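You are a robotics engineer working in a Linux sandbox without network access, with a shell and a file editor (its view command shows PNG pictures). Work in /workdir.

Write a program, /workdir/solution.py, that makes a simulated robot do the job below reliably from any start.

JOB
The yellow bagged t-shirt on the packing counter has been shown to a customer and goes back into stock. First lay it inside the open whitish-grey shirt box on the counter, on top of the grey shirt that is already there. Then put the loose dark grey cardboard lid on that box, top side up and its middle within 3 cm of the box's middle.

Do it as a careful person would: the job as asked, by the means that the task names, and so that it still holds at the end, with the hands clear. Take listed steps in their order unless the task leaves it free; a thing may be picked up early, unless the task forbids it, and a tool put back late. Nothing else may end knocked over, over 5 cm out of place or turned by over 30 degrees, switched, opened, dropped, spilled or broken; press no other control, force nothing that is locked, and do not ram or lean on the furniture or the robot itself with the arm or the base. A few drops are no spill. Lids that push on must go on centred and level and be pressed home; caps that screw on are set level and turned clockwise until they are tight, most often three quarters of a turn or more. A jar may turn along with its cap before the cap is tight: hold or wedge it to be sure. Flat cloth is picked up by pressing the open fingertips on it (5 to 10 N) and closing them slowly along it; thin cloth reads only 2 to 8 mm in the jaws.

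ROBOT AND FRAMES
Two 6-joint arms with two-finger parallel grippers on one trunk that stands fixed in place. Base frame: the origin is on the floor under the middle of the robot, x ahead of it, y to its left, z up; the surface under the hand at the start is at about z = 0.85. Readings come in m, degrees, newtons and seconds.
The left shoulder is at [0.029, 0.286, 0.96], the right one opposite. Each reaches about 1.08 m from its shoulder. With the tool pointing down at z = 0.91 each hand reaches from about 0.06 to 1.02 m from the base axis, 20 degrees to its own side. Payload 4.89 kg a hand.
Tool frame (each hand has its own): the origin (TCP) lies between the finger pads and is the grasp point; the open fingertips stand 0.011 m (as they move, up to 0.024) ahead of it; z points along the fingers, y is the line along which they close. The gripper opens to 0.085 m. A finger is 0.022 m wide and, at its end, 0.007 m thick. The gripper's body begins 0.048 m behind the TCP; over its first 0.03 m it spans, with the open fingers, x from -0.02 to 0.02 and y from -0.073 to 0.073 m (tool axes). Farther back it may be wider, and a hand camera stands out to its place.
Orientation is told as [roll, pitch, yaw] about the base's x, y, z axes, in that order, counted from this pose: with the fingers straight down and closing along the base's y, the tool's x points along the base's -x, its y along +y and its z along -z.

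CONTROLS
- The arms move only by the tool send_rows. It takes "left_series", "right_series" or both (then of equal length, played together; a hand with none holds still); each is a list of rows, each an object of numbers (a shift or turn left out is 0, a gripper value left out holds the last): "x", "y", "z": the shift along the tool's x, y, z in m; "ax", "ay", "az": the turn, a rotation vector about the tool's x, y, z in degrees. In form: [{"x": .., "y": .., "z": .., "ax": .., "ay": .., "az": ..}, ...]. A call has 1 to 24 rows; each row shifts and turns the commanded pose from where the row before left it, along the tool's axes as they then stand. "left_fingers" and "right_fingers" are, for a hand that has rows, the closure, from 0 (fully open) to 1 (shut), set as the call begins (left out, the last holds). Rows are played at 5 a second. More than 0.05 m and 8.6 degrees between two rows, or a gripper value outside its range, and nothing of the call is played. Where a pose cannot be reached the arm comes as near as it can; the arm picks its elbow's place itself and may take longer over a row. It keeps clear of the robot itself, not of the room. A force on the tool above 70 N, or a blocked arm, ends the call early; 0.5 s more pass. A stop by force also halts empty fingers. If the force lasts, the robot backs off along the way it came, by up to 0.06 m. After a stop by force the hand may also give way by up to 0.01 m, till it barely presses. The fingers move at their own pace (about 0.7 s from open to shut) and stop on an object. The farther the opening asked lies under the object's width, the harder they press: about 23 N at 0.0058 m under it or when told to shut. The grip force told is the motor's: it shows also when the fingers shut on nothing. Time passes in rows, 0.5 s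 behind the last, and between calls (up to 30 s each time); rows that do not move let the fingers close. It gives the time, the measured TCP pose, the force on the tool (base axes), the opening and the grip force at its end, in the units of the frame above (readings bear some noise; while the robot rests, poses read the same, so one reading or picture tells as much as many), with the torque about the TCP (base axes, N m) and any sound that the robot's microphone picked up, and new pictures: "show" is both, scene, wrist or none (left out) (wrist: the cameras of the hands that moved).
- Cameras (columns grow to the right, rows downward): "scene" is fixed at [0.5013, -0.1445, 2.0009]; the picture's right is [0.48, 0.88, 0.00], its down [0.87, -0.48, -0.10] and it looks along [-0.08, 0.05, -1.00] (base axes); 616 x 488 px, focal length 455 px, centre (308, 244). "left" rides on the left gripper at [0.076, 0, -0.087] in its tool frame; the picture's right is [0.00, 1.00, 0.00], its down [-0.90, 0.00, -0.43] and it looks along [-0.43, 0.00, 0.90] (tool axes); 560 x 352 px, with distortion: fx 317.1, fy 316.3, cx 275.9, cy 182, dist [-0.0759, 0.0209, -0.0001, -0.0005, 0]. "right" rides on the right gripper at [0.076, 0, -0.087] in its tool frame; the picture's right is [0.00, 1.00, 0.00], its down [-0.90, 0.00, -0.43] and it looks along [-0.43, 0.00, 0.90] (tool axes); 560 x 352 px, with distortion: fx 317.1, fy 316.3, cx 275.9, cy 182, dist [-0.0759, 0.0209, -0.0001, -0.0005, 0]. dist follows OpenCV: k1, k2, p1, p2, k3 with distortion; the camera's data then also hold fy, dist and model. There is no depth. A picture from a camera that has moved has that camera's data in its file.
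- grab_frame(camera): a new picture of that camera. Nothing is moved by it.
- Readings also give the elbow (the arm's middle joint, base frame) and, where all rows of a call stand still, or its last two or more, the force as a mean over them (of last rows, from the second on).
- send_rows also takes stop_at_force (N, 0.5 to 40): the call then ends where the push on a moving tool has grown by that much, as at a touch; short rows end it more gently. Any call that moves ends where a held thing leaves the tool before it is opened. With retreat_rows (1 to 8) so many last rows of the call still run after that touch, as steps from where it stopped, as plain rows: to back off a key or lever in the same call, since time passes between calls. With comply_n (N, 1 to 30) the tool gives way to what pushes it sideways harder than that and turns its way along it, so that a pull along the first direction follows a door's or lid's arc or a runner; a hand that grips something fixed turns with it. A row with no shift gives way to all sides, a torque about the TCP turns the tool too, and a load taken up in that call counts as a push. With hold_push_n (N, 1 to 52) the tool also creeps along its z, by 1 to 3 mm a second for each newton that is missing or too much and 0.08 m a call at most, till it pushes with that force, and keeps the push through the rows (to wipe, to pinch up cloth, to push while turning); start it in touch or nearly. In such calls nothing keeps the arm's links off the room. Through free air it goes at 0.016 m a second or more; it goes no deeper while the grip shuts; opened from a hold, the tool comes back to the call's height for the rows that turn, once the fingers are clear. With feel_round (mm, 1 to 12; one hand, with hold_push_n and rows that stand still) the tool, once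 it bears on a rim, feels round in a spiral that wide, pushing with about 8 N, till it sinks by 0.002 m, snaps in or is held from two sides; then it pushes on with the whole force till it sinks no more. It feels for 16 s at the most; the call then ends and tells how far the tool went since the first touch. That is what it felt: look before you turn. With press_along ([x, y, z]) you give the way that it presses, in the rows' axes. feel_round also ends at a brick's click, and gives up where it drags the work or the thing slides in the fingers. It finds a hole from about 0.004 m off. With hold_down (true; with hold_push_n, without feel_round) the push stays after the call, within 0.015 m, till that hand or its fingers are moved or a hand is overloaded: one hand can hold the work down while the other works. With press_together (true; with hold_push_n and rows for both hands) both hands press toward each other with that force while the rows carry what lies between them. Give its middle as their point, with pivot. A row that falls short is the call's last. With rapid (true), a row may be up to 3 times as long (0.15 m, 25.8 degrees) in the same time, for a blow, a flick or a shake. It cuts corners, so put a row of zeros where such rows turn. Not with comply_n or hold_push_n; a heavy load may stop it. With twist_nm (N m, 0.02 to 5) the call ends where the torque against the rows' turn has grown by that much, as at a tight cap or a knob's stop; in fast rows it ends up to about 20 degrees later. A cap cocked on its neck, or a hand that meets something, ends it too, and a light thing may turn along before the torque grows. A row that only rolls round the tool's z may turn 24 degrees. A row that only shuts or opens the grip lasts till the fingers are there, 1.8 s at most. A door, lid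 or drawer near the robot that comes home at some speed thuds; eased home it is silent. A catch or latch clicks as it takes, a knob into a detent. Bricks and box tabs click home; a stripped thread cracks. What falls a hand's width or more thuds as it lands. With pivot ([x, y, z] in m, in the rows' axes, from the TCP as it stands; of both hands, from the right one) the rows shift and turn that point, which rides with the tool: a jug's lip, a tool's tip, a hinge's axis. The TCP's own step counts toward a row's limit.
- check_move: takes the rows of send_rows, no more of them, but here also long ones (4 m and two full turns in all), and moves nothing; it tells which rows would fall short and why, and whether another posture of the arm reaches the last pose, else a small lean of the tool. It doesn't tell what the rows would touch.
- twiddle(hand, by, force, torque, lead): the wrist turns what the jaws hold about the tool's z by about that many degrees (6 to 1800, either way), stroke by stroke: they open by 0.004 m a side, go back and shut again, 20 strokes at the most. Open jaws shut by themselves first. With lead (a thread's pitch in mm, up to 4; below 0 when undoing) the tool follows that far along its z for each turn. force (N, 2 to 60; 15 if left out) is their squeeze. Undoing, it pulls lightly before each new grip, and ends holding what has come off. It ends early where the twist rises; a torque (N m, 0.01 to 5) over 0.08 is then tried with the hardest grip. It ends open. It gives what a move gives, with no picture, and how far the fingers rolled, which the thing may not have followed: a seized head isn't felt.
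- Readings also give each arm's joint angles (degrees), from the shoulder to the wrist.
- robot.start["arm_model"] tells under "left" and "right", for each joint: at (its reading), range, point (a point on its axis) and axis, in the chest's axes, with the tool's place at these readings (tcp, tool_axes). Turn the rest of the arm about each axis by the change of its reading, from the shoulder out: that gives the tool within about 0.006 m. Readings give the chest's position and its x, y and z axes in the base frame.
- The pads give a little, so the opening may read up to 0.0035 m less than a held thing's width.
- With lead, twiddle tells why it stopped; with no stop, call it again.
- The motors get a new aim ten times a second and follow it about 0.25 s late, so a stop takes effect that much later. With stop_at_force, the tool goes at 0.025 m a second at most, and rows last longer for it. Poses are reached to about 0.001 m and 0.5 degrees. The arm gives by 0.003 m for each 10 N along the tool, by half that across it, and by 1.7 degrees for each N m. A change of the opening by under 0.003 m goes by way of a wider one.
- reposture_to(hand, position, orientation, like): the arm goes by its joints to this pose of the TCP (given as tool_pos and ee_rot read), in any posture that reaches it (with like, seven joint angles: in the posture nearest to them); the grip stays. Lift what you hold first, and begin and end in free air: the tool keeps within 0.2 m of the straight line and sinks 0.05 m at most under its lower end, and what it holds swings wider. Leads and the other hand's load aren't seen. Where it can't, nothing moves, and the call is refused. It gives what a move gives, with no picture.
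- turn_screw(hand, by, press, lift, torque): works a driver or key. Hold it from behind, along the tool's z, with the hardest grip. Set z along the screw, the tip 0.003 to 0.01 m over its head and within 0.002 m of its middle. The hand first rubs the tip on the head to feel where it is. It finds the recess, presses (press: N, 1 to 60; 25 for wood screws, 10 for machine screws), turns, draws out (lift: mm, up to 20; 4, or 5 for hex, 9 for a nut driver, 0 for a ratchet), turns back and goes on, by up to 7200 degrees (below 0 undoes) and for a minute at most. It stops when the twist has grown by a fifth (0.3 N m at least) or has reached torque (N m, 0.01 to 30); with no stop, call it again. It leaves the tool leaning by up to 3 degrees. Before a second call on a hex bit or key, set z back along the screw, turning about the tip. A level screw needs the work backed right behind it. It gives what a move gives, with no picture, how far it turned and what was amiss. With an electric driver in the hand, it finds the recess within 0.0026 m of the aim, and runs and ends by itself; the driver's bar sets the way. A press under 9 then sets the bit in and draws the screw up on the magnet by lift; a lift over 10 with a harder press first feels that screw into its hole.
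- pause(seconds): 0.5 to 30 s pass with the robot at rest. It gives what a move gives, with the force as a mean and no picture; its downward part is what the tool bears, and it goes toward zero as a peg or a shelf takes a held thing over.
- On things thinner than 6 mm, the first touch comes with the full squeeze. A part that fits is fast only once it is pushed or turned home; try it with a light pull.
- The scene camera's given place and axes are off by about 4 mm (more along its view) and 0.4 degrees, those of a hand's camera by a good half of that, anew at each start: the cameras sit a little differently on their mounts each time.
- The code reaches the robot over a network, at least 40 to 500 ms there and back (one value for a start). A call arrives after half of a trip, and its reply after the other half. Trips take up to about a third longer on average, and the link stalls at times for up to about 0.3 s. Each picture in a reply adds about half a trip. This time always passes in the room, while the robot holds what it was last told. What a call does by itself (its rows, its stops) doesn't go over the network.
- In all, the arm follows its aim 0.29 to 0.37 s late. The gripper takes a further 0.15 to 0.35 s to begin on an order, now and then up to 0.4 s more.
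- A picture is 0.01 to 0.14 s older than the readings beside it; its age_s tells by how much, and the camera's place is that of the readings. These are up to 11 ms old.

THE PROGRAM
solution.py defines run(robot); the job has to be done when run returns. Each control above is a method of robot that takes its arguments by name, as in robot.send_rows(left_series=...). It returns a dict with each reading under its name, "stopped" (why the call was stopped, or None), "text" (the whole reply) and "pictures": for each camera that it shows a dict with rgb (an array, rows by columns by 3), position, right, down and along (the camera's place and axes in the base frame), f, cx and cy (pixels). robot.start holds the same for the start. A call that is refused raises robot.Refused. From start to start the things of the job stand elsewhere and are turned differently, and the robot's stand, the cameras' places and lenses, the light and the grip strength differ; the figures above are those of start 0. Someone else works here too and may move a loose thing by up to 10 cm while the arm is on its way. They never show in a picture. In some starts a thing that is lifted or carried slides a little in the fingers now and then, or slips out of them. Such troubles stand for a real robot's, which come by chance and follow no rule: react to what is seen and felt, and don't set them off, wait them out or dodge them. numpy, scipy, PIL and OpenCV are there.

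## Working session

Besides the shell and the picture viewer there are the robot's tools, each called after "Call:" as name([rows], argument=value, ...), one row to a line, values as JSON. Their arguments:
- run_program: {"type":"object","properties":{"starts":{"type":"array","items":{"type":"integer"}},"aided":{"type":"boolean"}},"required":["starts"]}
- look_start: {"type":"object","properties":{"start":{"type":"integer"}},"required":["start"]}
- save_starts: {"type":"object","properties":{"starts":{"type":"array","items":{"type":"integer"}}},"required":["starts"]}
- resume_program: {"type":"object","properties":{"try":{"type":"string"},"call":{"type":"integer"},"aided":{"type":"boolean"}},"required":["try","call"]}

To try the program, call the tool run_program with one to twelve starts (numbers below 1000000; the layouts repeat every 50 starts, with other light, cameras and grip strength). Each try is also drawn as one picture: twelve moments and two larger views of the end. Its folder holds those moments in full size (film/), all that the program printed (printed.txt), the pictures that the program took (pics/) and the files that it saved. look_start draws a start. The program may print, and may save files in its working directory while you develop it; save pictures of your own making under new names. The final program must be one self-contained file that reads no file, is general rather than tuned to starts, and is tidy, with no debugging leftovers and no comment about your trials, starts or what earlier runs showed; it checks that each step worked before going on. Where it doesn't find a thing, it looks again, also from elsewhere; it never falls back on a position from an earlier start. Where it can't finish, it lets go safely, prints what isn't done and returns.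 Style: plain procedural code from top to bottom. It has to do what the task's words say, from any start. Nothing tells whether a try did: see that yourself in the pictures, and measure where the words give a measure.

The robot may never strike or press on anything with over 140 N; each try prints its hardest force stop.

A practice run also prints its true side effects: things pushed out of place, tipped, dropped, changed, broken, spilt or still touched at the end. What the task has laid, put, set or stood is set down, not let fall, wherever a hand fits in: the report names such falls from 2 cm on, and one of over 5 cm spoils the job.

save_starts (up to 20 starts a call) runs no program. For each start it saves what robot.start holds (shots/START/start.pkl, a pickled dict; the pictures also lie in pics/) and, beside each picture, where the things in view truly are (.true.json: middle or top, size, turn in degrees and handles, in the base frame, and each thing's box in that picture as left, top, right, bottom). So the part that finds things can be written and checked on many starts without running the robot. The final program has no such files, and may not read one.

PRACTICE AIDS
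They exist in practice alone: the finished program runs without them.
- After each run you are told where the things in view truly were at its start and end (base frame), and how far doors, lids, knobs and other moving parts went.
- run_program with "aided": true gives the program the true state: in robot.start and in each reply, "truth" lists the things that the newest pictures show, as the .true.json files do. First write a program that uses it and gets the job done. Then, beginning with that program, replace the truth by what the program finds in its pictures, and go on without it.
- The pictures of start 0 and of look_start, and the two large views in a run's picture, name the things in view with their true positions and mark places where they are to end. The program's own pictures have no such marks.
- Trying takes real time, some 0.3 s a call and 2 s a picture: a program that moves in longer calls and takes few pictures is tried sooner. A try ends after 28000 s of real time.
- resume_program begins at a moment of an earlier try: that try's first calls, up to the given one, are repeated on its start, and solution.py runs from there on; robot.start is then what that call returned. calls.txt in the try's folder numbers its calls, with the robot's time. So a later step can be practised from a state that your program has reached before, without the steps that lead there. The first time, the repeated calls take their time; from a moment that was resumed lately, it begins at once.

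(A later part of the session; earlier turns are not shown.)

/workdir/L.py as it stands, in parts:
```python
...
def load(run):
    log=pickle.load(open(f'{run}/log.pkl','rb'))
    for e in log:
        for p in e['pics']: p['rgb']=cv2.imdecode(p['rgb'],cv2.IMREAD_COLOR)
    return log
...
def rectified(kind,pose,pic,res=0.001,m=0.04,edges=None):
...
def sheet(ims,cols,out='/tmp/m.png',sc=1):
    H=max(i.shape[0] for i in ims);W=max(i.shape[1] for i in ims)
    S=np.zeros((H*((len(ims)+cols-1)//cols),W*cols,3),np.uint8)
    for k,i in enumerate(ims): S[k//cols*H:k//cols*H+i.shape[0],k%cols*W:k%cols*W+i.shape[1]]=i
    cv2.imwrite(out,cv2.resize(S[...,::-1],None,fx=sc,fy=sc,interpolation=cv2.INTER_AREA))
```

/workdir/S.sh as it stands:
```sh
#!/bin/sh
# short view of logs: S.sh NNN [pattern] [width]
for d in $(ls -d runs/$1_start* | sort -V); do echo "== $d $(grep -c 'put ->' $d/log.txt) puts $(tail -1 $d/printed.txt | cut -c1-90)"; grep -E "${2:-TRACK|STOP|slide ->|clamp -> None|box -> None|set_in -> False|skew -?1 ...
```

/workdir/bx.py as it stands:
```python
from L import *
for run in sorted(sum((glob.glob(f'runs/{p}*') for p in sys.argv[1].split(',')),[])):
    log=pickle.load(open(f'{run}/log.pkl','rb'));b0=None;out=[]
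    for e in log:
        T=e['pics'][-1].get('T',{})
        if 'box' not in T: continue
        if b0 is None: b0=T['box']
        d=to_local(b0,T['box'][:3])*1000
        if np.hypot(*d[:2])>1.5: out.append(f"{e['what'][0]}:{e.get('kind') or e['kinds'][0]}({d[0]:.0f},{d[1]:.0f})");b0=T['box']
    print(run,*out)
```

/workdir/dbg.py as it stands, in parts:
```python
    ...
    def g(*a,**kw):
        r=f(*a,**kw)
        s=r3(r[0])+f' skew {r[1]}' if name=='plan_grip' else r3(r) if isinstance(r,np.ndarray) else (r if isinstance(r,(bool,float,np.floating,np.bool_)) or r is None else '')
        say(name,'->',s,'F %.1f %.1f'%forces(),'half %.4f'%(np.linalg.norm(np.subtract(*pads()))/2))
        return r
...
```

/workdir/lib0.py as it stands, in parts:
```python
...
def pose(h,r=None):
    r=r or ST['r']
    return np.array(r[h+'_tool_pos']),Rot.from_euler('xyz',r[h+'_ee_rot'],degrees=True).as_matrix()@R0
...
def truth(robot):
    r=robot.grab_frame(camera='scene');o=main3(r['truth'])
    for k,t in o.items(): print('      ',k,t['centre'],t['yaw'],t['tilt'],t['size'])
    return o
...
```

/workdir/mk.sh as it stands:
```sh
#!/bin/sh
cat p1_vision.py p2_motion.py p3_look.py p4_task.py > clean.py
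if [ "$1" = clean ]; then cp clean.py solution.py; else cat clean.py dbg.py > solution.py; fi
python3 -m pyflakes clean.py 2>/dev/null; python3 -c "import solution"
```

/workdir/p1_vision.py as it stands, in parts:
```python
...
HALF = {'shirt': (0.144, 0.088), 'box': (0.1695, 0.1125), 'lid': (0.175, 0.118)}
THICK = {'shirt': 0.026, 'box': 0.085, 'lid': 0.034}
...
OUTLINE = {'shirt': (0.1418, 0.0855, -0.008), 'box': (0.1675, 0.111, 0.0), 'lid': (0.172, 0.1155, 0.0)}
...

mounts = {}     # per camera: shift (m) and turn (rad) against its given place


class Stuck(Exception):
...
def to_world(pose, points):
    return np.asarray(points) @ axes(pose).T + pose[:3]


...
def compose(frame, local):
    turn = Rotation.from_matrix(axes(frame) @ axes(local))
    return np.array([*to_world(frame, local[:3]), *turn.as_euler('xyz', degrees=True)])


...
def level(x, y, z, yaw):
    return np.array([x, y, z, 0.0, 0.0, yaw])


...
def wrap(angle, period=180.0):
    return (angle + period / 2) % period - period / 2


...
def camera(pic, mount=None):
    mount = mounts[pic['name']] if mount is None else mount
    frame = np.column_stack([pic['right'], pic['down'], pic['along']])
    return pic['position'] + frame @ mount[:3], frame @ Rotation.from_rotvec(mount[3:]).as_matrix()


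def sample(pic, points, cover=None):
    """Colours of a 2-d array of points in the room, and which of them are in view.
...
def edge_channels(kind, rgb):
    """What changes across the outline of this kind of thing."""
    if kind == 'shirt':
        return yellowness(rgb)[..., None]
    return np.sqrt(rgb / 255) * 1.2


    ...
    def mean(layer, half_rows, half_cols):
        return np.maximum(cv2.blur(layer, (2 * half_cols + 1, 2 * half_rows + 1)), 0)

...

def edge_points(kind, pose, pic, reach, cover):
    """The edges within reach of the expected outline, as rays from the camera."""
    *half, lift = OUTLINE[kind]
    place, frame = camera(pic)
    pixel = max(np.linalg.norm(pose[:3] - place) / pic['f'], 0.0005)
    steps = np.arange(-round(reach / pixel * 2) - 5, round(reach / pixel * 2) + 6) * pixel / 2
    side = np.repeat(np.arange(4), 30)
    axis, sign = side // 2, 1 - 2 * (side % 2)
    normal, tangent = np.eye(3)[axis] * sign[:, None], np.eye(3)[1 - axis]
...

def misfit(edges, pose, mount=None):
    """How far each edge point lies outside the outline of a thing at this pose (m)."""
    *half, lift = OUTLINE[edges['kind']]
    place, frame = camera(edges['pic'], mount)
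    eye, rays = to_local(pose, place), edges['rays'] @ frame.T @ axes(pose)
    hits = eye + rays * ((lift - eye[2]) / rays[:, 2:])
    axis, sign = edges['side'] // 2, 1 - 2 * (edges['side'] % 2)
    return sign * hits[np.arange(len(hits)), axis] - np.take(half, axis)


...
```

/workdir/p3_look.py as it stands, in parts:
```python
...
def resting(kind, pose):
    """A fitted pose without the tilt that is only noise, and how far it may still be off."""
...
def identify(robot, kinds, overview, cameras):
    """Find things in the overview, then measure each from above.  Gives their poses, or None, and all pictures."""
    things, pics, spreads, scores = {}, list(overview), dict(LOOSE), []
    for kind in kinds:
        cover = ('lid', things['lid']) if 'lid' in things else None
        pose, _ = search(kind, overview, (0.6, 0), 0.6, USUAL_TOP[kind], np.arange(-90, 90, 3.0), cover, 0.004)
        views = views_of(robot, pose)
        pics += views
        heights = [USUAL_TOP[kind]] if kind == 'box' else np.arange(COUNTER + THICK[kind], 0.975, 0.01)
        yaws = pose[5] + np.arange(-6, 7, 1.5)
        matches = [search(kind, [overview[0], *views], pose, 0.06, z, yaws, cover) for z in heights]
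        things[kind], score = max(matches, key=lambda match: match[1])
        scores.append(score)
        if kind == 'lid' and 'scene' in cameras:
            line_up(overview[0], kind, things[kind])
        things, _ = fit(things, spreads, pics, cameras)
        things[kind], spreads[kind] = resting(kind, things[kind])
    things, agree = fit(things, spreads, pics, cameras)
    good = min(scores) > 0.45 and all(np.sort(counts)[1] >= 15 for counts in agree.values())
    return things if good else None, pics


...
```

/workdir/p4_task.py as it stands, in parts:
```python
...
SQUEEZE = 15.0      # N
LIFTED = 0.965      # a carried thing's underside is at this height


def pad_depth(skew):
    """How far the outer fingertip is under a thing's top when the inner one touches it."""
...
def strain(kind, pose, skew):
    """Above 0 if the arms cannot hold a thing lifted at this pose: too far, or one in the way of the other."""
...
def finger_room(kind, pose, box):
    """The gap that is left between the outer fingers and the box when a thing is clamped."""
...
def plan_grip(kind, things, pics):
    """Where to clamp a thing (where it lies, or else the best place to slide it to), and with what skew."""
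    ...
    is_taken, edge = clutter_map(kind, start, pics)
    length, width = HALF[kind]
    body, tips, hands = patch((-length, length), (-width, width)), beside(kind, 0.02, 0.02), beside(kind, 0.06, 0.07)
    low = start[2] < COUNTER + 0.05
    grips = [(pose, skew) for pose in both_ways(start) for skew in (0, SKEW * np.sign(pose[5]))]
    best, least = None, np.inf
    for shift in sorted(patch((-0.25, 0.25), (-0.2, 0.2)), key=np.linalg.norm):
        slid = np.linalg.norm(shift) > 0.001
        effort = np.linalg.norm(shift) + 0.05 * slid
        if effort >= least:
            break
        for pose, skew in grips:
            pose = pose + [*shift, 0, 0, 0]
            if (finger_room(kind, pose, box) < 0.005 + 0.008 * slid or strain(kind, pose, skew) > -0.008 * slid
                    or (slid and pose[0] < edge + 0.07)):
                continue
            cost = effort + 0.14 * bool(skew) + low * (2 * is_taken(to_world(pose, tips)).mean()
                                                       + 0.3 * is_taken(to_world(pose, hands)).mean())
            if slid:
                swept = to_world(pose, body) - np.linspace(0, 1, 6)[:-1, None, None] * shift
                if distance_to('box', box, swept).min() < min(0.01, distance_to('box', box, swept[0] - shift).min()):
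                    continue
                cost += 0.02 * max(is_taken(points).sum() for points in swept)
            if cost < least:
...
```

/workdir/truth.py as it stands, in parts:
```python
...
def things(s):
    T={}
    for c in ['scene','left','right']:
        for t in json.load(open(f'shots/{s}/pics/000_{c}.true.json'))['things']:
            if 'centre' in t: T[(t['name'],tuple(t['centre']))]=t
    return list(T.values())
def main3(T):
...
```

```bash
cd /workdir; ./S.sh 026 "" 100; python3 bx.py 026 | grep '('
```

```text
== runs/026_start100 16 puts Not done: the shirt is in the box, but the lid is not known to be on (the lid could not be
 100.2 slide -> None F -1.8 8.8 half 0.5169
 315.5 set_in -> False F 15.0 12.7 half 0.0877
 493.8 STOP stopped in row 2 (left hand): the held thing left the tool;  {'left': '0.3982 -0.0198 0.
 511.6 STOP stopped in row 2 (left hand): the held thing left the tool;  {'left': '0.3990 -0.0209 0.
 527.0 STOP stopped in row 2 (left hand): the held thing left the tool;  {'left': '0.3970 -0.0217 0.
 582.8 set_in -> False F 13.9 6.6 half 0.0880
 588.2 STOP stopped in row 13 (left hand): the held thing left the tool; {'left': '0.4146 0.1736 1.0
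 591.1 STOP stopped in row 5 (left hand): the held thing left the tool;  {'left': '0.4229 0.2210 1.0
 594.7 STOP stopped in row 8 (left hand): the held thing left the tool;  {'left': '0.4437 0.3139 1.0
 598.7 STOP stopped in row 1 (left hand): the held thing left the tool;  {'left': '0.4564 0.3651 1.0
 641.0 STOP stopped in row 4 (left hand): the held thing left the tool;  {'left': '0.4549 0.3663 0.8
 842.5 set_in -> False F 15.6 7.2 half 0.0878
1098.3 set_in -> False F 12.2 5.4 half 0.0876
1345.0 set_in -> False F 15.9 9.1 half 0.0878
1606.3 set_in -> False F 16.0 6.2 half 0.0876
1788.1 STOP stopped in row 2 (left hand): the held thing left the tool;  {'left': '0.4252 -0.0196 0.
1792.6 STOP stopped in row 2 (left hand): the held thing left the tool;  {'left': '0.4252 -0.0172 0.
1794.5 STOP stopped in row 5 (left hand): the held thing left the tool;  {'left': '0.4267 -0.0169 0.
1796.0 STOP stopped in row 5 (left hand): the held thing left the tool;  {'left': '0.4266 -0.0165 0.
1805.5 STOP stopped in row 1 (left hand): the held thing left the tool;  {'left': '0.4251 -0.0183 0.
1809.8 set_in -> False F 9.8 -0.8 half 0.0809
1922.2 TRACK lid shifted lid[-1.9 0.0 -0.7 | 0.1 0.1 -0.7 tilt0][0. 0. 0.]
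1968.7 set_in -> False F 14.3 15.0 half 0.1172
2091.7 set_in -> False F 13.3 7.2 half 0.1172
2166.7 TRACK box MOVED
2166.7 look_at_box -> None F 17.4 -1.6 half 0.1171
2242.1 TRACK box MOVED
2242.1 look_at_box -> None F 18.0 -1.7 half 0.1170
2318.8 TRACK box MOVED
2318.8 look_at_box -> None F 17.0 -1.6 half 0.1170
2438.9 set_in -> False F 15.6 9.0 half 0.1171
2516.2 TRACK box MOVED
2516.2 look_at_box -> None F 18.4 -0.3 half 0.1170
2592.4 TRACK lid shifted lid[-1.1 0.3 -1.5 | 0.3 -0.2 -0.4 tilt0][0. 0. 0.]
2645.8 set_in -> False F 12.6 15.4 half 0.1173
2664.1 STOP stopped in row 5 (left hand): the held thing left the tool;  {'left': '0.3911 -0.0210 0.
== runs/026_start102 3 puts Done: the shirt is in the box and the lid is on.
  55.0 plan_grip -> 0.4322 0.3558 0.8760 -0.0 -0.0 85.6 skew 12.0 F 0.3 0.4 half 0.5516
  98.0 clamp -> None F -0.6 1.5 half 0.0966
 155.4 plan_grip -> 0.5242 0.3323 0.8757 0.0 0.0 -93.5 skew -12.0 F -0.1 -0.6 half 0.5440
== runs/026_start104 2 puts Done: the shirt is in the box and the lid is on.
== runs/026_start105 3 puts Done: the shirt is in the box and the lid is on.
  99.1 slide -> None F -2.5 8.3 half 0.5238
== runs/026_start107 4 puts Done: the shirt is in the box and the lid is on.
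  53.7 plan_grip -> 0.6144 0.3083 0.8758 -0.0 0.0 -84.6 skew -12.0 F -0.1 -0.6 half 0.5385
  97.7 clamp -> None F -0.2 0.6 half 0.0965
 191.1 slide -> None F -0.9 6.9 half 0.4822
== runs/026_start110 3 puts Done: the shirt is in the box and the lid is on.
  54.1 plan_grip -> 0.6542 0.2975 0.8751 0.0 0.0 -95.2 skew -12.0 F 0.5 1.5 half 0.5403
  98.8 clamp -> None F 0.5 2.4 half 0.0957
 153.4 plan_grip -> 0.6309 0.2358 0.8755 0.0 -0.0 -94.8 skew -12.0 F 0.3 1.7 half 0.5062
== runs/026_start112 4 puts Done: the shirt is in the box and the lid is on.
  97.6 TRACK shirt MOVED
  97.6 slide -> None F 0.5 0.7 half 0.5153
 192.3 slide -> None F -1.4 7.3 half 0.5063
== runs/026_start113 4 puts Done: the shirt is in the box and the lid is on.
 100.5 clamp -> None F -0.5 1.6 half 0.0981
 195.9 slide -> None F -2.7 8.2 half 0.5094
== runs/026_start126 3 puts Done: the shirt is in the box and the lid is on.
 104.1 slide -> None F -1.8 8.2 half 0.5034
== runs/026_start132 3 puts Done: the shirt is in the box and the lid is on.
 236.7 slide -> None F -1.0 6.1 half 0.5326
== runs/026_start136 2 puts Done: the shirt is in the box and the lid is on.
  51.9 plan_grip -> 0.4221 0.3325 0.8755 -0.0 0.0 -86.1 skew -12.0 F 0.1 -1.0 half 0.5367
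== runs/026_start139 3 puts Done: the shirt is in the box and the lid is on.
 103.6 slide -> None F -0.1 6.6 half 0.5453
runs/026_start100 s:lid(0,-3) s:lid(0,-2) s:lid(1,-5) s:lid(-1,-4) s:lid(1,-3) s:lid(1,-5)
runs/026_start112 s:lid(0,3)
runs/026_start136 s:lid(0,-2)
runs/026_start139 s:lid(0,-2)
```

```bash
cd /workdir; grep -v '    \.' runs/026_start100/log.txt | grep -vE "force on the tool|in_place|let_go|put ->" | sed 's/ half .*//' | cut -c1-190 | sed -n '1,8p;22,42p'; grep -E "SURVEY|plan_grip" runs/026_start132/log.txt | cut -c1-180
```

```text
   3.8   search 0.6 lid[2.0 2.0 5.0 | 0.0 0.0 0.0 tilt0] 0.87
  17.9   fit lid[-1.7 0.5 2.0 | 0.3 -0.5 0.8 tilt0][30 30 30 30]
  17.9   search 0.6 box[0.2 -4.5 0.5 | 0.0 0.0 -1.0 tilt0] 0.77
  36.2   fit lid[-0.9 1.0 -0.6 | 0.0 0.0 0.3 tilt0][30 29 30 30] box[-0.1 -14.5 0.3 | -0.0 0.0 -0.6 tilt0][29 30 26 26]
  36.2   search 0.6 shirt[-2.9 -6.1 9.0 | 0.0 0.0 1.0 tilt0] 0.83
  55.9   fit lid[-1.1 1.2 -0.6 | 0.0 0.0 0.4 tilt0][30 29 30 30] box[0.2 -14.6 0.3 | 0.0 -0.0 -0.4 tilt0][29 30 26 26] shirt[1.1 -1.7 -2.1 | 3.2 0.3 0.2 tilt0][30 30 30 30]
  55.9   fit lid[-1.1 1.2 -0.5 | 0.0 0.0 0.5 tilt0][30 29 30 30] box[0.1 -14.7 0.3 | 0.0 0.0 -0.3 tilt0][29 30 26 26] shirt[0.2 -0.1 -0.2 | 0.0 0.0 -0.1 tilt0][30 30 30 30]
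  55.9 SURVEY 8 lid[-1.1 1.2 -0.5 | 0.0 0.0 0.5 tilt0] box[0.1 -14.7 0.3 | 0.0 0.0 -0.3 tilt0] shirt[0.2 -0.1 -0.2 | 0.0 0.0 -0.1 tilt0]
 153.5 SURVEY 8 lid[-1.0 1.0 -0.4 | -0.0 -0.0 0.4 tilt0] box[0.1 -14.0 0.3 | -0.0 0.0 -0.3 tilt0] shirt[-0.0 -0.8 -0.3 | 0.0 -0.0 0.1 tilt0]
 153.5 plan_grip -> 0.4520 0.3052 0.8757 0.0 -0.0 -0.9 skew 0 F 0.5 0.5
 186.6 track shirt[-0.0 0.2 0.6 | 0.0 -0.0 0.1 tilt0]
 186.6   search 0.007 shirt[-3.0 0.2 0.6 | 0.0 0.0 1.1 tilt0] 0.68
 186.6   search 0.11 shirt[-3.0 0.2 0.6 | 0.0 0.0 0.1 tilt0] 0.68
 186.6   fit shirt[0.0 -0.4 0.9 | 0.0 -0.0 -0.1 tilt0][30 30 28 17]
 193.6 clamp -> -0.0009 -0.0000 0.0082 -0.0 0.0 -0.0 F 17.6 -0.4
 203.9 track shirt[-1.0 0.3 -0.2 | 0.6 -0.2 -0.4 tilt1]
 203.9   search 0.007 shirt[5.0 3.4 -0.2 | 0.0 0.0 0.6 tilt1] 0.58
 203.9   search 0.11 shirt[5.0 3.2 -0.2 | 0.0 0.0 -0.4 tilt1] 0.58
 203.9   fit shirt[1.3 -0.2 0.3 | 0.6 -0.2 -0.2 tilt1][29 19 15 10]
 203.9 track box[0.1 -14.0 0.3 | 0.0 -0.0 -0.3 tilt0]
 203.9   search 0.007 box[3.3 -8.1 0.3 | 0.0 0.0 -1.3 tilt0] 0.40
 203.9   search 0.11 box[3.6 -5.2 0.3 | 0.0 0.0 -3.3 tilt0] 0.40
 203.9   fit box[0.6 -10.2 0.3 | 0.0 -0.0 -0.6 tilt0][26 10  5 23]
 203.9 look_at_box ->  F 16.3 -0.9
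 225.6 lower -> 0.9342691195298783 F 14.0 13.3
 243.2 lower -> 0.9350881410400128 F 15.1 10.6
 258.1 lower -> 0.9348349483994198 F 15.8 9.9
 271.8 lower -> 0.9362288250388768 F 12.1 8.4
 285.6 lower -> 0.9345399301454334 F 15.7 8.8
  54.7 SURVEY 7 lid[-0.3 0.6 2.1 | 0.1 -0.0 0.3 tilt0] box[0.1 0.0 1.9 | 0.0 -0.0 -0.2 tilt0] shirt[0.9 -1.2 -1.0 | 0.0 -0.0 0.0 tilt0]
  54.7 plan_grip -> 0.6479 0.1889 0.8750 0.0 -0.0 1.0 skew 0 F 0.5 -0.7 half 0.4861
 204.9 SURVEY 7 lid[-0.2 0.7 2.0 | 0.1 -0.0 0.4 tilt0] box[0.2 0.2 1.8 | -0.1 0.0 -0.2 tilt0] shirt[0.6 0.2 5.1 | 0.0 0.0 0.2 tilt0]
 204.9 plan_grip -> 0.4798 -0.3893 0.9270 0.1 -0.0 0.4 skew 0 F -0.1 -1.2 half 0.4291
 256.1 SURVEY 3 lid[0.2 0.3 -1.3 | -0.0 0.0 -0.0 tilt0]
 290.2 SURVEY 5 lid[-0.3 1.0 0.8 | 0.1 0.0 0.1 tilt0] box[0.1 0.1 1.6 | -0.0 0.0 -0.2 tilt0]
 290.2 plan_grip -> 0.4867 -0.3880 0.9258 0.1 0.0 0.1 skew 0 F -0.6 -0.1 half 0.4308
 374.0 SURVEY 3 lid[-0.9 -0.2 1.2 | -0.0 0.0 -0.1 tilt0]
```

```bash
cd /workdir && export OMP_NUM_THREADS=1 OPENBLAS_NUM_THREADS=1 && cat > /tmp/a.py <<'E'
import sys; sys.path.insert(0,'/workdir')
from L import *
log=pickle.load(open('runs/026_start100/log.pkl','rb'))
e=[e for e in log if e['what']=='survey'][1]
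for p in e['pics']: p['rgb']=cv2.imdecode(p['rgb'],cv2.IMREAD_COLOR)
mounts.update(e['mounts']);ims=[];F=e['things']['box']
for p in e['pics']:
    ed=edge_points('box',F,p,0.004,None)
    if len(ed['side'])>40: ims.append(rectified('box',p['T']['box'],p,edges=ed))
sheet(ims[:6],3)
E
python3 /tmp/a.py
```

```text
(no output)
```

View /tmp/m.png

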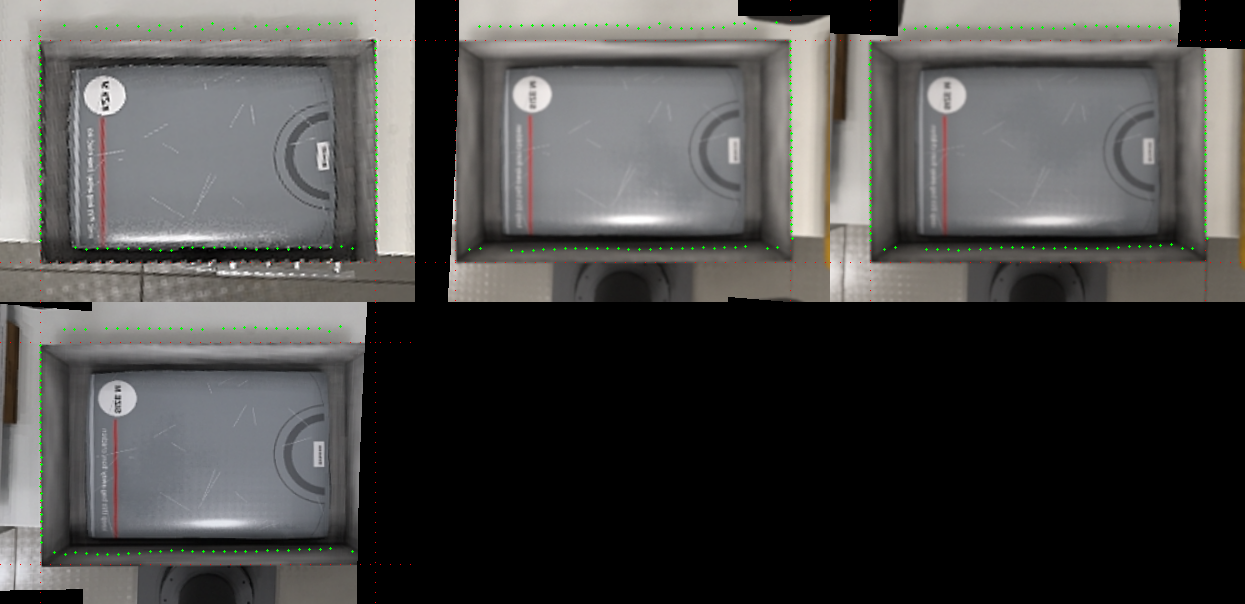

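```bash
cd /workdir && export OMP_NUM_THREADS=1 OPENBLAS_NUM_THREADS=1 && cat > mkset.py <<'E'
# dataset of (kind, scene+views, truth, mounts) -> /tmp/set.pkl
from L import *
D=[]
for run in sorted(glob.glob('runs/018*')+glob.glob('runs/02*')):
    if not os.path.exists(run+'/log.pkl'): continue
    seen=set()
    for e in pickle.load(open(run+'/log.pkl','rb')):
        if e['what']!='survey' or 'T' not in e['pics'][-1] or len(e['pics'])>9: continue
        for k in e['kinds']:
            T=e['pics'][-1]['T'];t=T[k]
            key=(k,tuple(np.round(t[:3]*50)),k=='box' and T['shirt'][2]>.89)
            if key in seen: continue
            seen.add(key)
            c=sorted(e['pics'][1:],key=lambda p:np.hypot(*(p['position'][:2]-t[:2])))
            d0=np.hypot(*(c[0]['position'][:2]-t[:2]))
            v=[p for p in c[:3] if np.hypot(*(p['position'][:2]-t[:2]))<d0+0.1]
            tilt=[x['tilt'] for x in e['pics'][-1]['truth'] if 'centre' in x and np.hypot(x['centre'][0]-t[0],x['centre'][1]-t[1])<1e-3]
            D.append(dict(run=run[5:],kind=k,T=t,all=T,tilt=max(tilt+[0]),mounts=e['mounts'],pics=[{a:b for a,b in p.items() if a not in('truth','T')} for p in [e['pics'][0]]+v]))
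pickle.dump(D,open('/tmp/set.pkl','wb'))
print({k:sum(d['kind']==k for d in D) for k in HALF})
E
python3 mkset.py; python3 - <<'E'
s=open('/workdir/p1_vision.py').read()
a=s.index('def edge_points');b=s.index('def misfit')
s=s[:a]+'''def crossings(kind):
    """Points all round a thing's outline, and the directions outward and along it there."""
    *half, lift = OUTLINE[kind]
    normal, tangent = np.eye(3)[AXIS[SIDES]] * SIGN[SIDES, None], np.eye(3)[1 - AXIS[SIDES]]
    along = np.tile(np.linspace(-0.92, 0.92, len(SIDES) // 4), 4)
    return (normal + tangent * along[:, None]) * [*half, 0] + [0, 0, lift], normal, tangent


def edge_profiles(kind, pose, pic, reach, cover):
    """Steps of half a pixel outward across the expected outline, and the edge strength at each step."""
    pixel = max(np.linalg.norm(pose[:3] - pic['position']) / pic['f'], 0.0005)
    steps = np.arange(-round(reach / pixel * 2) - 5, round(reach / pixel * 2) + 6) * pixel / 2
    base, normal, tangent = crossings(kind)
    lines = base[:, None] + normal[:, None] * steps[:, None]
    looks = [sample(pic, to_world(pose, lines + tangent[:, None] * shift), cover)
             for shift in np.linspace(-0.003, 0.003, 5)]
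    seen = np.all([ok.all(1) for _, ok in looks], axis=0)
    channels = edge_channels(kind, np.mean([rgb for rgb, _ in looks], axis=0))
    if kind == 'shirt':
        # A pale strip runs close to the bag's end, so only the outermost fall of the yellow counts.
        channels = np.maximum.accumulate(channels[:, ::-1], axis=1)[:, ::-1]
    slope = gaussian_filter1d(channels, 1.4, axis=1, order=1)
    return steps, 2 * np.linalg.norm(slope, axis=-1) * seen[:, None]


def edge_points(kind, pose, pic, reach, cover):
    """The edges within reach of the expected outline, as rays from the camera."""
    steps, strength = edge_profiles(kind, pose, pic, reach, cover)
    pixel = 2 * (steps[1] - steps[0])
    peak = (strength > np.roll(strength, 1, 1)) & (strength >= np.roll(strength, -1, 1)) & (np.abs(steps) <= reach)
    rank = peak * strength * np.exp(-0.5 * (steps / reach) ** 2)
    n, k = np.arange(len(SIDES)), np.clip(rank.argmax(1), 1, len(steps) - 2)
    before, top, after = strength[n, k - 1], strength[n, k], strength[n, k + 1]
    offset = steps[k] + pixel / 4 * (before - after) / np.minimum(before - 2 * top + after, -1e-9)
    good = rank[n, k] > 0.015
    base, normal, _ = crossings(kind)
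    place, frame = camera(pic)
    rays = (to_world(pose, base + normal * offset[:, None]) - place) @ frame
    return {'kind': kind, 'pic': pic, 'rays': rays[good], 'side': SIDES[good], 'pixel': pixel}


'''+s[b:]
s=s.replace("""    axis, sign = edges['side'] // 2, 1 - 2 * (edges['side'] % 2)
    return sign * hits""","""    axis = AXIS[edges['side']]
    return SIGN[edges['side']] * hits""")
s=s.replace("""
mounts = {} ""","""# An outline's four sides: the axis across each, its outward sign, and the side of each point that is measured.
AXIS, SIGN, SIDES = np.array([0, 0, 1, 1]), np.array([1, -1, 1, -1]), np.repeat(np.arange(4), 30)

mounts = {} """)
open('/workdir/p1_vision.py','w').write(s)
E
cat p1_vision.py p2_motion.py p3_look.py p4_task.py > clean.py
cat > /tmp/a.py <<'E'
import sys; sys.path.insert(0,'/workdir')
from L import *
D=pickle.load(open('/tmp/set.pkl','rb'));P=[]
for d in D:
    if d['tilt']>2: continue
    mounts.update(d['mounts']);pr=[]
    for p in d['pics']:
        p=dict(p,rgb=cv2.imdecode(p['rgb'],cv2.IMREAD_COLOR))
        st,s=edge_profiles(d['kind'],d['T'],p,0.03,None)
        sh=np.arange(-60,61)*0.0005
        pr.append(np.array([np.interp(sh,st,r) for r in s],np.float32))
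    P.append((d['run'],d['kind'],np.array(pr)))
pickle.dump(P,open('/tmp/prof.pkl','wb'))
E
time python3 /tmp/a.py
cat > /tmp/b.py <<'E'
import pickle,numpy as np
from scipy.ndimage import gaussian_filter1d as g, minimum_filter1d as mn, maximum_filter1d as mx
P=pickle.load(open('/tmp/prof.pkl','rb'));sh=np.arange(-60,61)*.5
def run(name,f,kind,use):
    M=[]
    for r,k,pr in P:
        if k!=kind: continue
        s=pr[use].reshape(-1,4,30,121)
        v=f(s)
        for ax in(0,1):
            S=v[2*ax]+v[2*ax+1][::-1]
            M.append((S[np.abs(sh)<=3].max()/S[(np.abs(sh)>=6)&(np.abs(sh)<=24)].max(),r,ax))
    M.sort();print(kind,name,use,len(M),[f'{m[0]:.2f} {m[1]}' for m in M[:3]],f'p5 {M[len(M)//20][0]:.2f} med {M[len(M)//2][0]:.2f}')
m=lambda s:s.mean((0,2))
sharp=lambda s:np.maximum(s-g(s,8,axis=-1),0)
F={'sum':lambda s:g(m(s),2,axis=-1),'sqrt':lambda s:np.sqrt(g(m(s),2,axis=-1)),'sharp':lambda s:g(m(sharp(s)),2,axis=-1),
 'sharpsqrt':lambda s:np.sqrt(g(m(sharp(s)),2,axis=-1)),'sqrtsharp':lambda s:g(m(np.sqrt(sharp(s))),2,axis=-1),
 'sharpafter':lambda s:np.sqrt(g(sharp(m(s)),2,axis=-1)),'sqrtafter':lambda s:np.sqrt(g(sharp(m(np.sqrt(s))),2,axis=-1))}
for kind in('box','lid','shirt'):
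    for n,f in F.items():
        if kind=='box' or n in('sqrt','sharpsqrt','sharpafter'): run(n,f,kind,slice(1,None))
run('sharpafter',F['sharpafter'],'box',slice(0,None))
E
python3 /tmp/b.py
```

```text
{'shirt': 174, 'box': 122, 'lid': 132}
box sum slice(1, None, None) 244 ['0.93 026_start112', '0.94 026_start100', '0.94 021_start62'] p5 1.26 med 3.63
box sqrt slice(1, None, None) 244 ['0.97 026_start112', '0.98 021_start62', '0.98 020_start62'] p5 1.18 med 1.95
box sharp slice(1, None, None) 244 ['0.99 018_start7', '1.01 026_start112', '1.03 021_start62'] p5 1.65 med 7.59
box sharpsqrt slice(1, None, None) 244 ['1.07 026_start112', '1.08 021_start62', '1.08 020_start62'] p5 1.38 med 3.03
box sqrtsharp slice(1, None, None) 244 ['1.08 026_start112', '1.09 021_start62', '1.09 026_start126'] p5 1.66 med 3.60
box sharpafter slice(1, None, None) 244 ['1.07 026_start112', '1.07 026_start126', '1.07 021_start62'] p5 1.59 med 3.84
box sqrtafter slice(1, None, None) 244 ['1.10 026_start126', '1.11 021_start62', '1.12 026_start112'] p5 1.60 med 2.90
lid sqrt slice(1, None, None) 244 ['1.25 026_start112', '1.28 026_start126', '1.28 021_start62'] p5 1.64 med 2.55
lid sharpsqrt slice(1, None, None) 244 ['1.16 026_start112', '1.19 026_start126', '1.20 021_start62'] p5 2.20 med 4.05
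lid sharpafter slice(1, None, None) 244 ['1.16 026_start112', '1.21 026_start126', '1.23 021_start62'] p5 2.55 med 5.59
shirt sqrt slice(1, None, None) 344 ['1.52 018_start2', '1.71 020_start65', '1.76 018_start2'] p5 2.21 med 3.25
shirt sharpsqrt slice(1, None, None) 344 ['2.09 024_start34', '2.18 018_start2', '2.23 022_start35'] p5 2.63 med 5.66
shirt sharpafter slice(1, None, None) 344 ['1.96 024_start34', '2.09 022_start35', '2.13 026_start113'] p5 2.64 med 6.60
box sharpafter slice(0, None, None) 244 ['1.20 021_start62', '1.20 020_start62', '1.22 021_start24'] p5 1.55 med 3.09
real	0m39.560s
user	0m36.651s
sys	0m0.645s
```

```bash
cd /workdir && cat > /tmp/b.py <<'E'
import pickle,numpy as np
from scipy.ndimage import gaussian_filter1d as g
P=pickle.load(open('/tmp/prof.pkl','rb'));sh=np.arange(-60,61)*.5
def run(name,f,kind,use,eps):
    M=[]
    for r,k,pr in P:
        if k!=kind: continue
        v=f(pr[use].reshape(-1,4,30,121))+eps
        for ax in(0,1):
            S=np.sqrt(v[2*ax]*v[2*ax+1][::-1]);far=(np.abs(sh)>=6)&(np.abs(sh)<=27)
            M.append((S[np.abs(sh)<=3].max()/S[far].max(),r,sh[(S*far).argmax()],sh[(S*(np.abs(sh)<=27)).argmax()]))
    M.sort();print(kind,name,use.start,eps,[f'{m[0]:.2f} {m[1][4:]} {m[2]}' for m in M[:3]],f'p5 {M[len(M)//20][0]:.2f} med {M[len(M)//2][0]:.2f}','maxerr',max(abs(m[3]) for m in M))
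m=lambda s:s.mean((0,2))
sharp=lambda s:np.maximum(s-g(s,8,axis=-1),0)
F={'plain':lambda s:g(m(s),2,axis=-1),'sharpafter':lambda s:g(sharp(m(s)),2,axis=-1)}
for kind in('box','lid','shirt'):
    for n,f in F.items():
        for use in (slice(1,None),slice(0,None)):
            for eps in ((0.0002,0.001) if kind=='box' and n!='plain' else (0.001,)): run(n,f,kind,use,eps)
E
python3 /tmp/b.py
```

```text
box plain 1 0.001 ['0.95 start126 -24.5', '0.97 start62 -23.5', '0.97 start112 -24.5'] p5 1.34 med 3.51 maxerr 24.5
box plain 0 0.001 ['1.00 start62 -23.5', '1.00 start62 -23.0', '1.19 start25 -20.5'] p5 1.34 med 3.19 maxerr 23.5
box sharpafter 1 0.0002 ['1.29 start126 -24.5', '1.39 start112 -24.5', '1.43 start62 -23.5'] p5 3.04 med 15.55 maxerr 2.0
box sharpafter 1 0.001 ['1.28 start126 -24.5', '1.36 start112 -24.5', '1.40 start62 -23.5'] p5 2.81 med 9.76 maxerr 2.0
box sharpafter 0 0.0002 ['1.21 start62 -23.5', '1.23 start62 -23.0', '1.48 start28 13.5'] p5 2.30 med 10.04 maxerr 1.5
box sharpafter 0 0.001 ['1.22 start62 -23.5', '1.23 start62 -23.0', '1.45 start28 13.5'] p5 2.21 med 7.93 maxerr 1.5
lid plain 1 0.001 ['1.89 start7 6.0', '2.20 start110 6.0', '2.39 start27 6.0'] p5 3.04 med 6.41 maxerr 3.0
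lid plain 0 0.001 ['1.13 start24 -12.0', '1.53 start24 -9.5', '2.06 start27 6.0'] p5 2.87 med 6.51 maxerr 2.5
lid sharpafter 1 0.001 ['4.14 start32 -7.0', '4.21 start112 -18.5', '4.52 start126 -16.0'] p5 6.98 med 18.53 maxerr 3.5
lid sharpafter 0 0.001 ['1.17 start24 -12.5', '1.87 start24 -10.0', '5.28 start112 -18.5'] p5 7.70 med 19.48 maxerr 2.5
shirt plain 1 0.001 ['2.57 start2 -6.0', '3.14 start2 -6.0', '3.24 start65 6.0'] p5 4.67 med 12.00 maxerr 2.5
shirt plain 0 0.001 ['1.44 start2 -6.0', '1.57 start2 -6.0', '2.29 start24 -15.5'] p5 3.08 med 5.87 maxerr 3.5
shirt sharpafter 1 0.001 ['3.55 start34 -11.5', '3.97 start113 -11.5', '4.39 start35 -10.5'] p5 6.53 med 20.21 maxerr 2.5
shirt sharpafter 0 0.001 ['2.43 start2 -6.0', '2.49 start24 -16.0', '3.22 start2 -6.0'] p5 6.40 med 16.37 maxerr 3.5
```

```bash
cd /workdir && export OMP_NUM_THREADS=1 OPENBLAS_NUM_THREADS=1 && python3 - <<'E'
s=open('p1_vision.py').read()
s=s.replace('''def edge_points(kind''','''def centred(kind, pose, pics, cover):
    """The pose shifted to where sharp edges run on opposite sides, so that soft shadows don't pass for them."""
    shifts = np.arange(-0.024, 0.0241, 0.0005)
    votes = np.zeros((4, len(shifts)))
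    for pic in pics:
        steps, strength = edge_profiles(kind, pose, pic, shifts[-1], cover)
        votes += [np.interp(SIGN[side] * shifts, steps, strength[SIDES == side].mean(0)) for side in range(4)]
    sharp = np.maximum(votes - gaussian_filter1d(votes, 8, axis=1), 0) / len(pics)
    sharp = gaussian_filter1d(sharp, 2, axis=1) + 0.001
    return compose(pose, level(*shifts[(sharp[::2] * sharp[1::2]).argmax(1)], 0, 0))


def edge_points(kind''')
open('p1_vision.py','w').write(s)
s=open('p3_look.py').read()
s=s.replace("""        things[kind], spreads[kind] = resting(kind, things[kind])
""","""        pose, spreads[kind] = resting(kind, things[kind])
        things[kind] = centred(kind, pose, views, cover)
""")
open('p3_look.py','w').write(s)
s=open('p4_task.py').read()
s=s.replace("""LIFTED = 0.965      # a carried thing's underside is at this height
""","""LIFTED = 0.965      # a carried thing's underside is at this height
ROOM = {'shirt': 0.005, 'lid': 0.001}       # the least gap between an outer finger and the box
SLIDE_COST = {'shirt': 1, 'lid': 30}        # per m: the lid drags along what it rests on
""")
s=s.replace("effort = np.linalg.norm(shift) + 0.05 * slid","effort = SLIDE_COST[kind] * np.linalg.norm(shift) + 0.05 * slid")
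s=s.replace("""            if (finger_room(kind, pose, box) < 0.005 + 0.008 * slid or strain(kind, pose, skew) > -0.008 * slid
                    or (slid and pose[0] < edge + 0.07)):
""","""            spare = min(finger_room(kind, pose, box) - ROOM[kind], -strain(kind, pose, skew))
            if spare < 0.008 * slid or (slid and pose[0] < edge + 0.07):
""")
open('p4_task.py','w').write(s)
E
./mk.sh; python3 - <<'E'
from L import *
import truth
e=[e for e in load('runs/026_start132') if e['what']=='survey'][1];mounts.update(e['mounts']);th=e['things']
for dy in (0,-.002,-.006,-.012):
    t=dict(th,box=th['box']+[0,dy,0,0,0,0]);p,sk=plan_grip('lid',t,e['pics']);print(dy,round(finger_room('lid',t['lid'],t['box']),4),np.round(p-th['lid'],3)[:2],sk)
def tp(k,t): return np.array([*t['centre'][:2],t['centre'][2]+THICK[k]/2,0,0,wrap(t['yaw']-90)])
R=[]
for s in range(40):
    o=truth.main3(truth.things(s));th={k:tp(k,o[k]) for k in HALF};R.append((round(float(finger_room('lid',th['lid'],th['box'])),3),s))
print(sorted(R)[:8])
E
timeout 500 python3 evm.py 026_start100,026_start112,026_start126,026_start139,026_start132,021_start28,021_start24,018_start0
```

```text
0 0.0014 [0. 0.] 0
-0.002 -0.0006 [ 0.   -0.01] 0
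-0.006 -0.0046 [ 0.   -0.02] 0
-0.012 -0.0106 [ 0.   -0.02] 0
[(0.002, 32), (0.018, 28), (0.019, 7), (0.019, 21), (0.02, 39), (0.031, 12), (0.032, 26), (0.036, 0)]
8 rms raw|scene lid,box|shirt,lid,box [6.4 3.8 1.3 1.  0.6 0.7 0.7 0.9 1.3 0.8 0.6 0.4] max [12.   9.   2.4  1.8  1.   1.5  1.2  1.4  2.3  1.3  1.4  0.6]
```

```bash
cd /workdir && ls && cat mk.sh S.sh && wc -l p*.py solution.py && ls runs | tail -5
```

```text
L.py
S.sh
bx.py
cal2.py
clean.py
dbg.py
ev.py
evg.py
evm.py
evt.py
fault.py
lib0.py
mk.sh
mkset.py
mont.py
p1_vision.py
p2_motion.py
p3_look.py
p4_old.py
p4_task.py
pics
runs
rv.py
shots
solution.py
start0
t2.py
t_guard.py
t_survey.py
tab.py
tcal.py
tmc.py
tplan.py
truth.py
tv.py
vis0.py
#!/bin/sh
cat p1_vision.py p2_motion.py p3_look.py p4_task.py > clean.py
if [ "$1" = clean ]; then cp clean.py solution.py; else cat clean.py dbg.py > solution.py; fi
python3 -m pyflakes clean.py 2>/dev/null; python3 -c "import solution"
#!/bin/sh
# short view of logs: S.sh NNN [pattern] [width]
for d in $(ls -d runs/$1_start* | sort -V); do echo "== $d $(grep -c 'put ->' $d/log.txt) puts $(tail -1 $d/printed.txt | cut -c1-90)"; grep -E "${2:-TRACK|STOP|slide ->|clamp -> None|box -> None|set_in -> False|skew -?12}" $d/log.txt | grep -v "force on the tool changed" | cut -c1-${3:-110}; done
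  321 p1_vision.py
  105 p2_motion.py
  113 p3_look.py
  296 p4_old.py
  365 p4_task.py
  978 solution.py
 2178 total
026_start113
026_start126
026_start132
026_start136
026_start139
```

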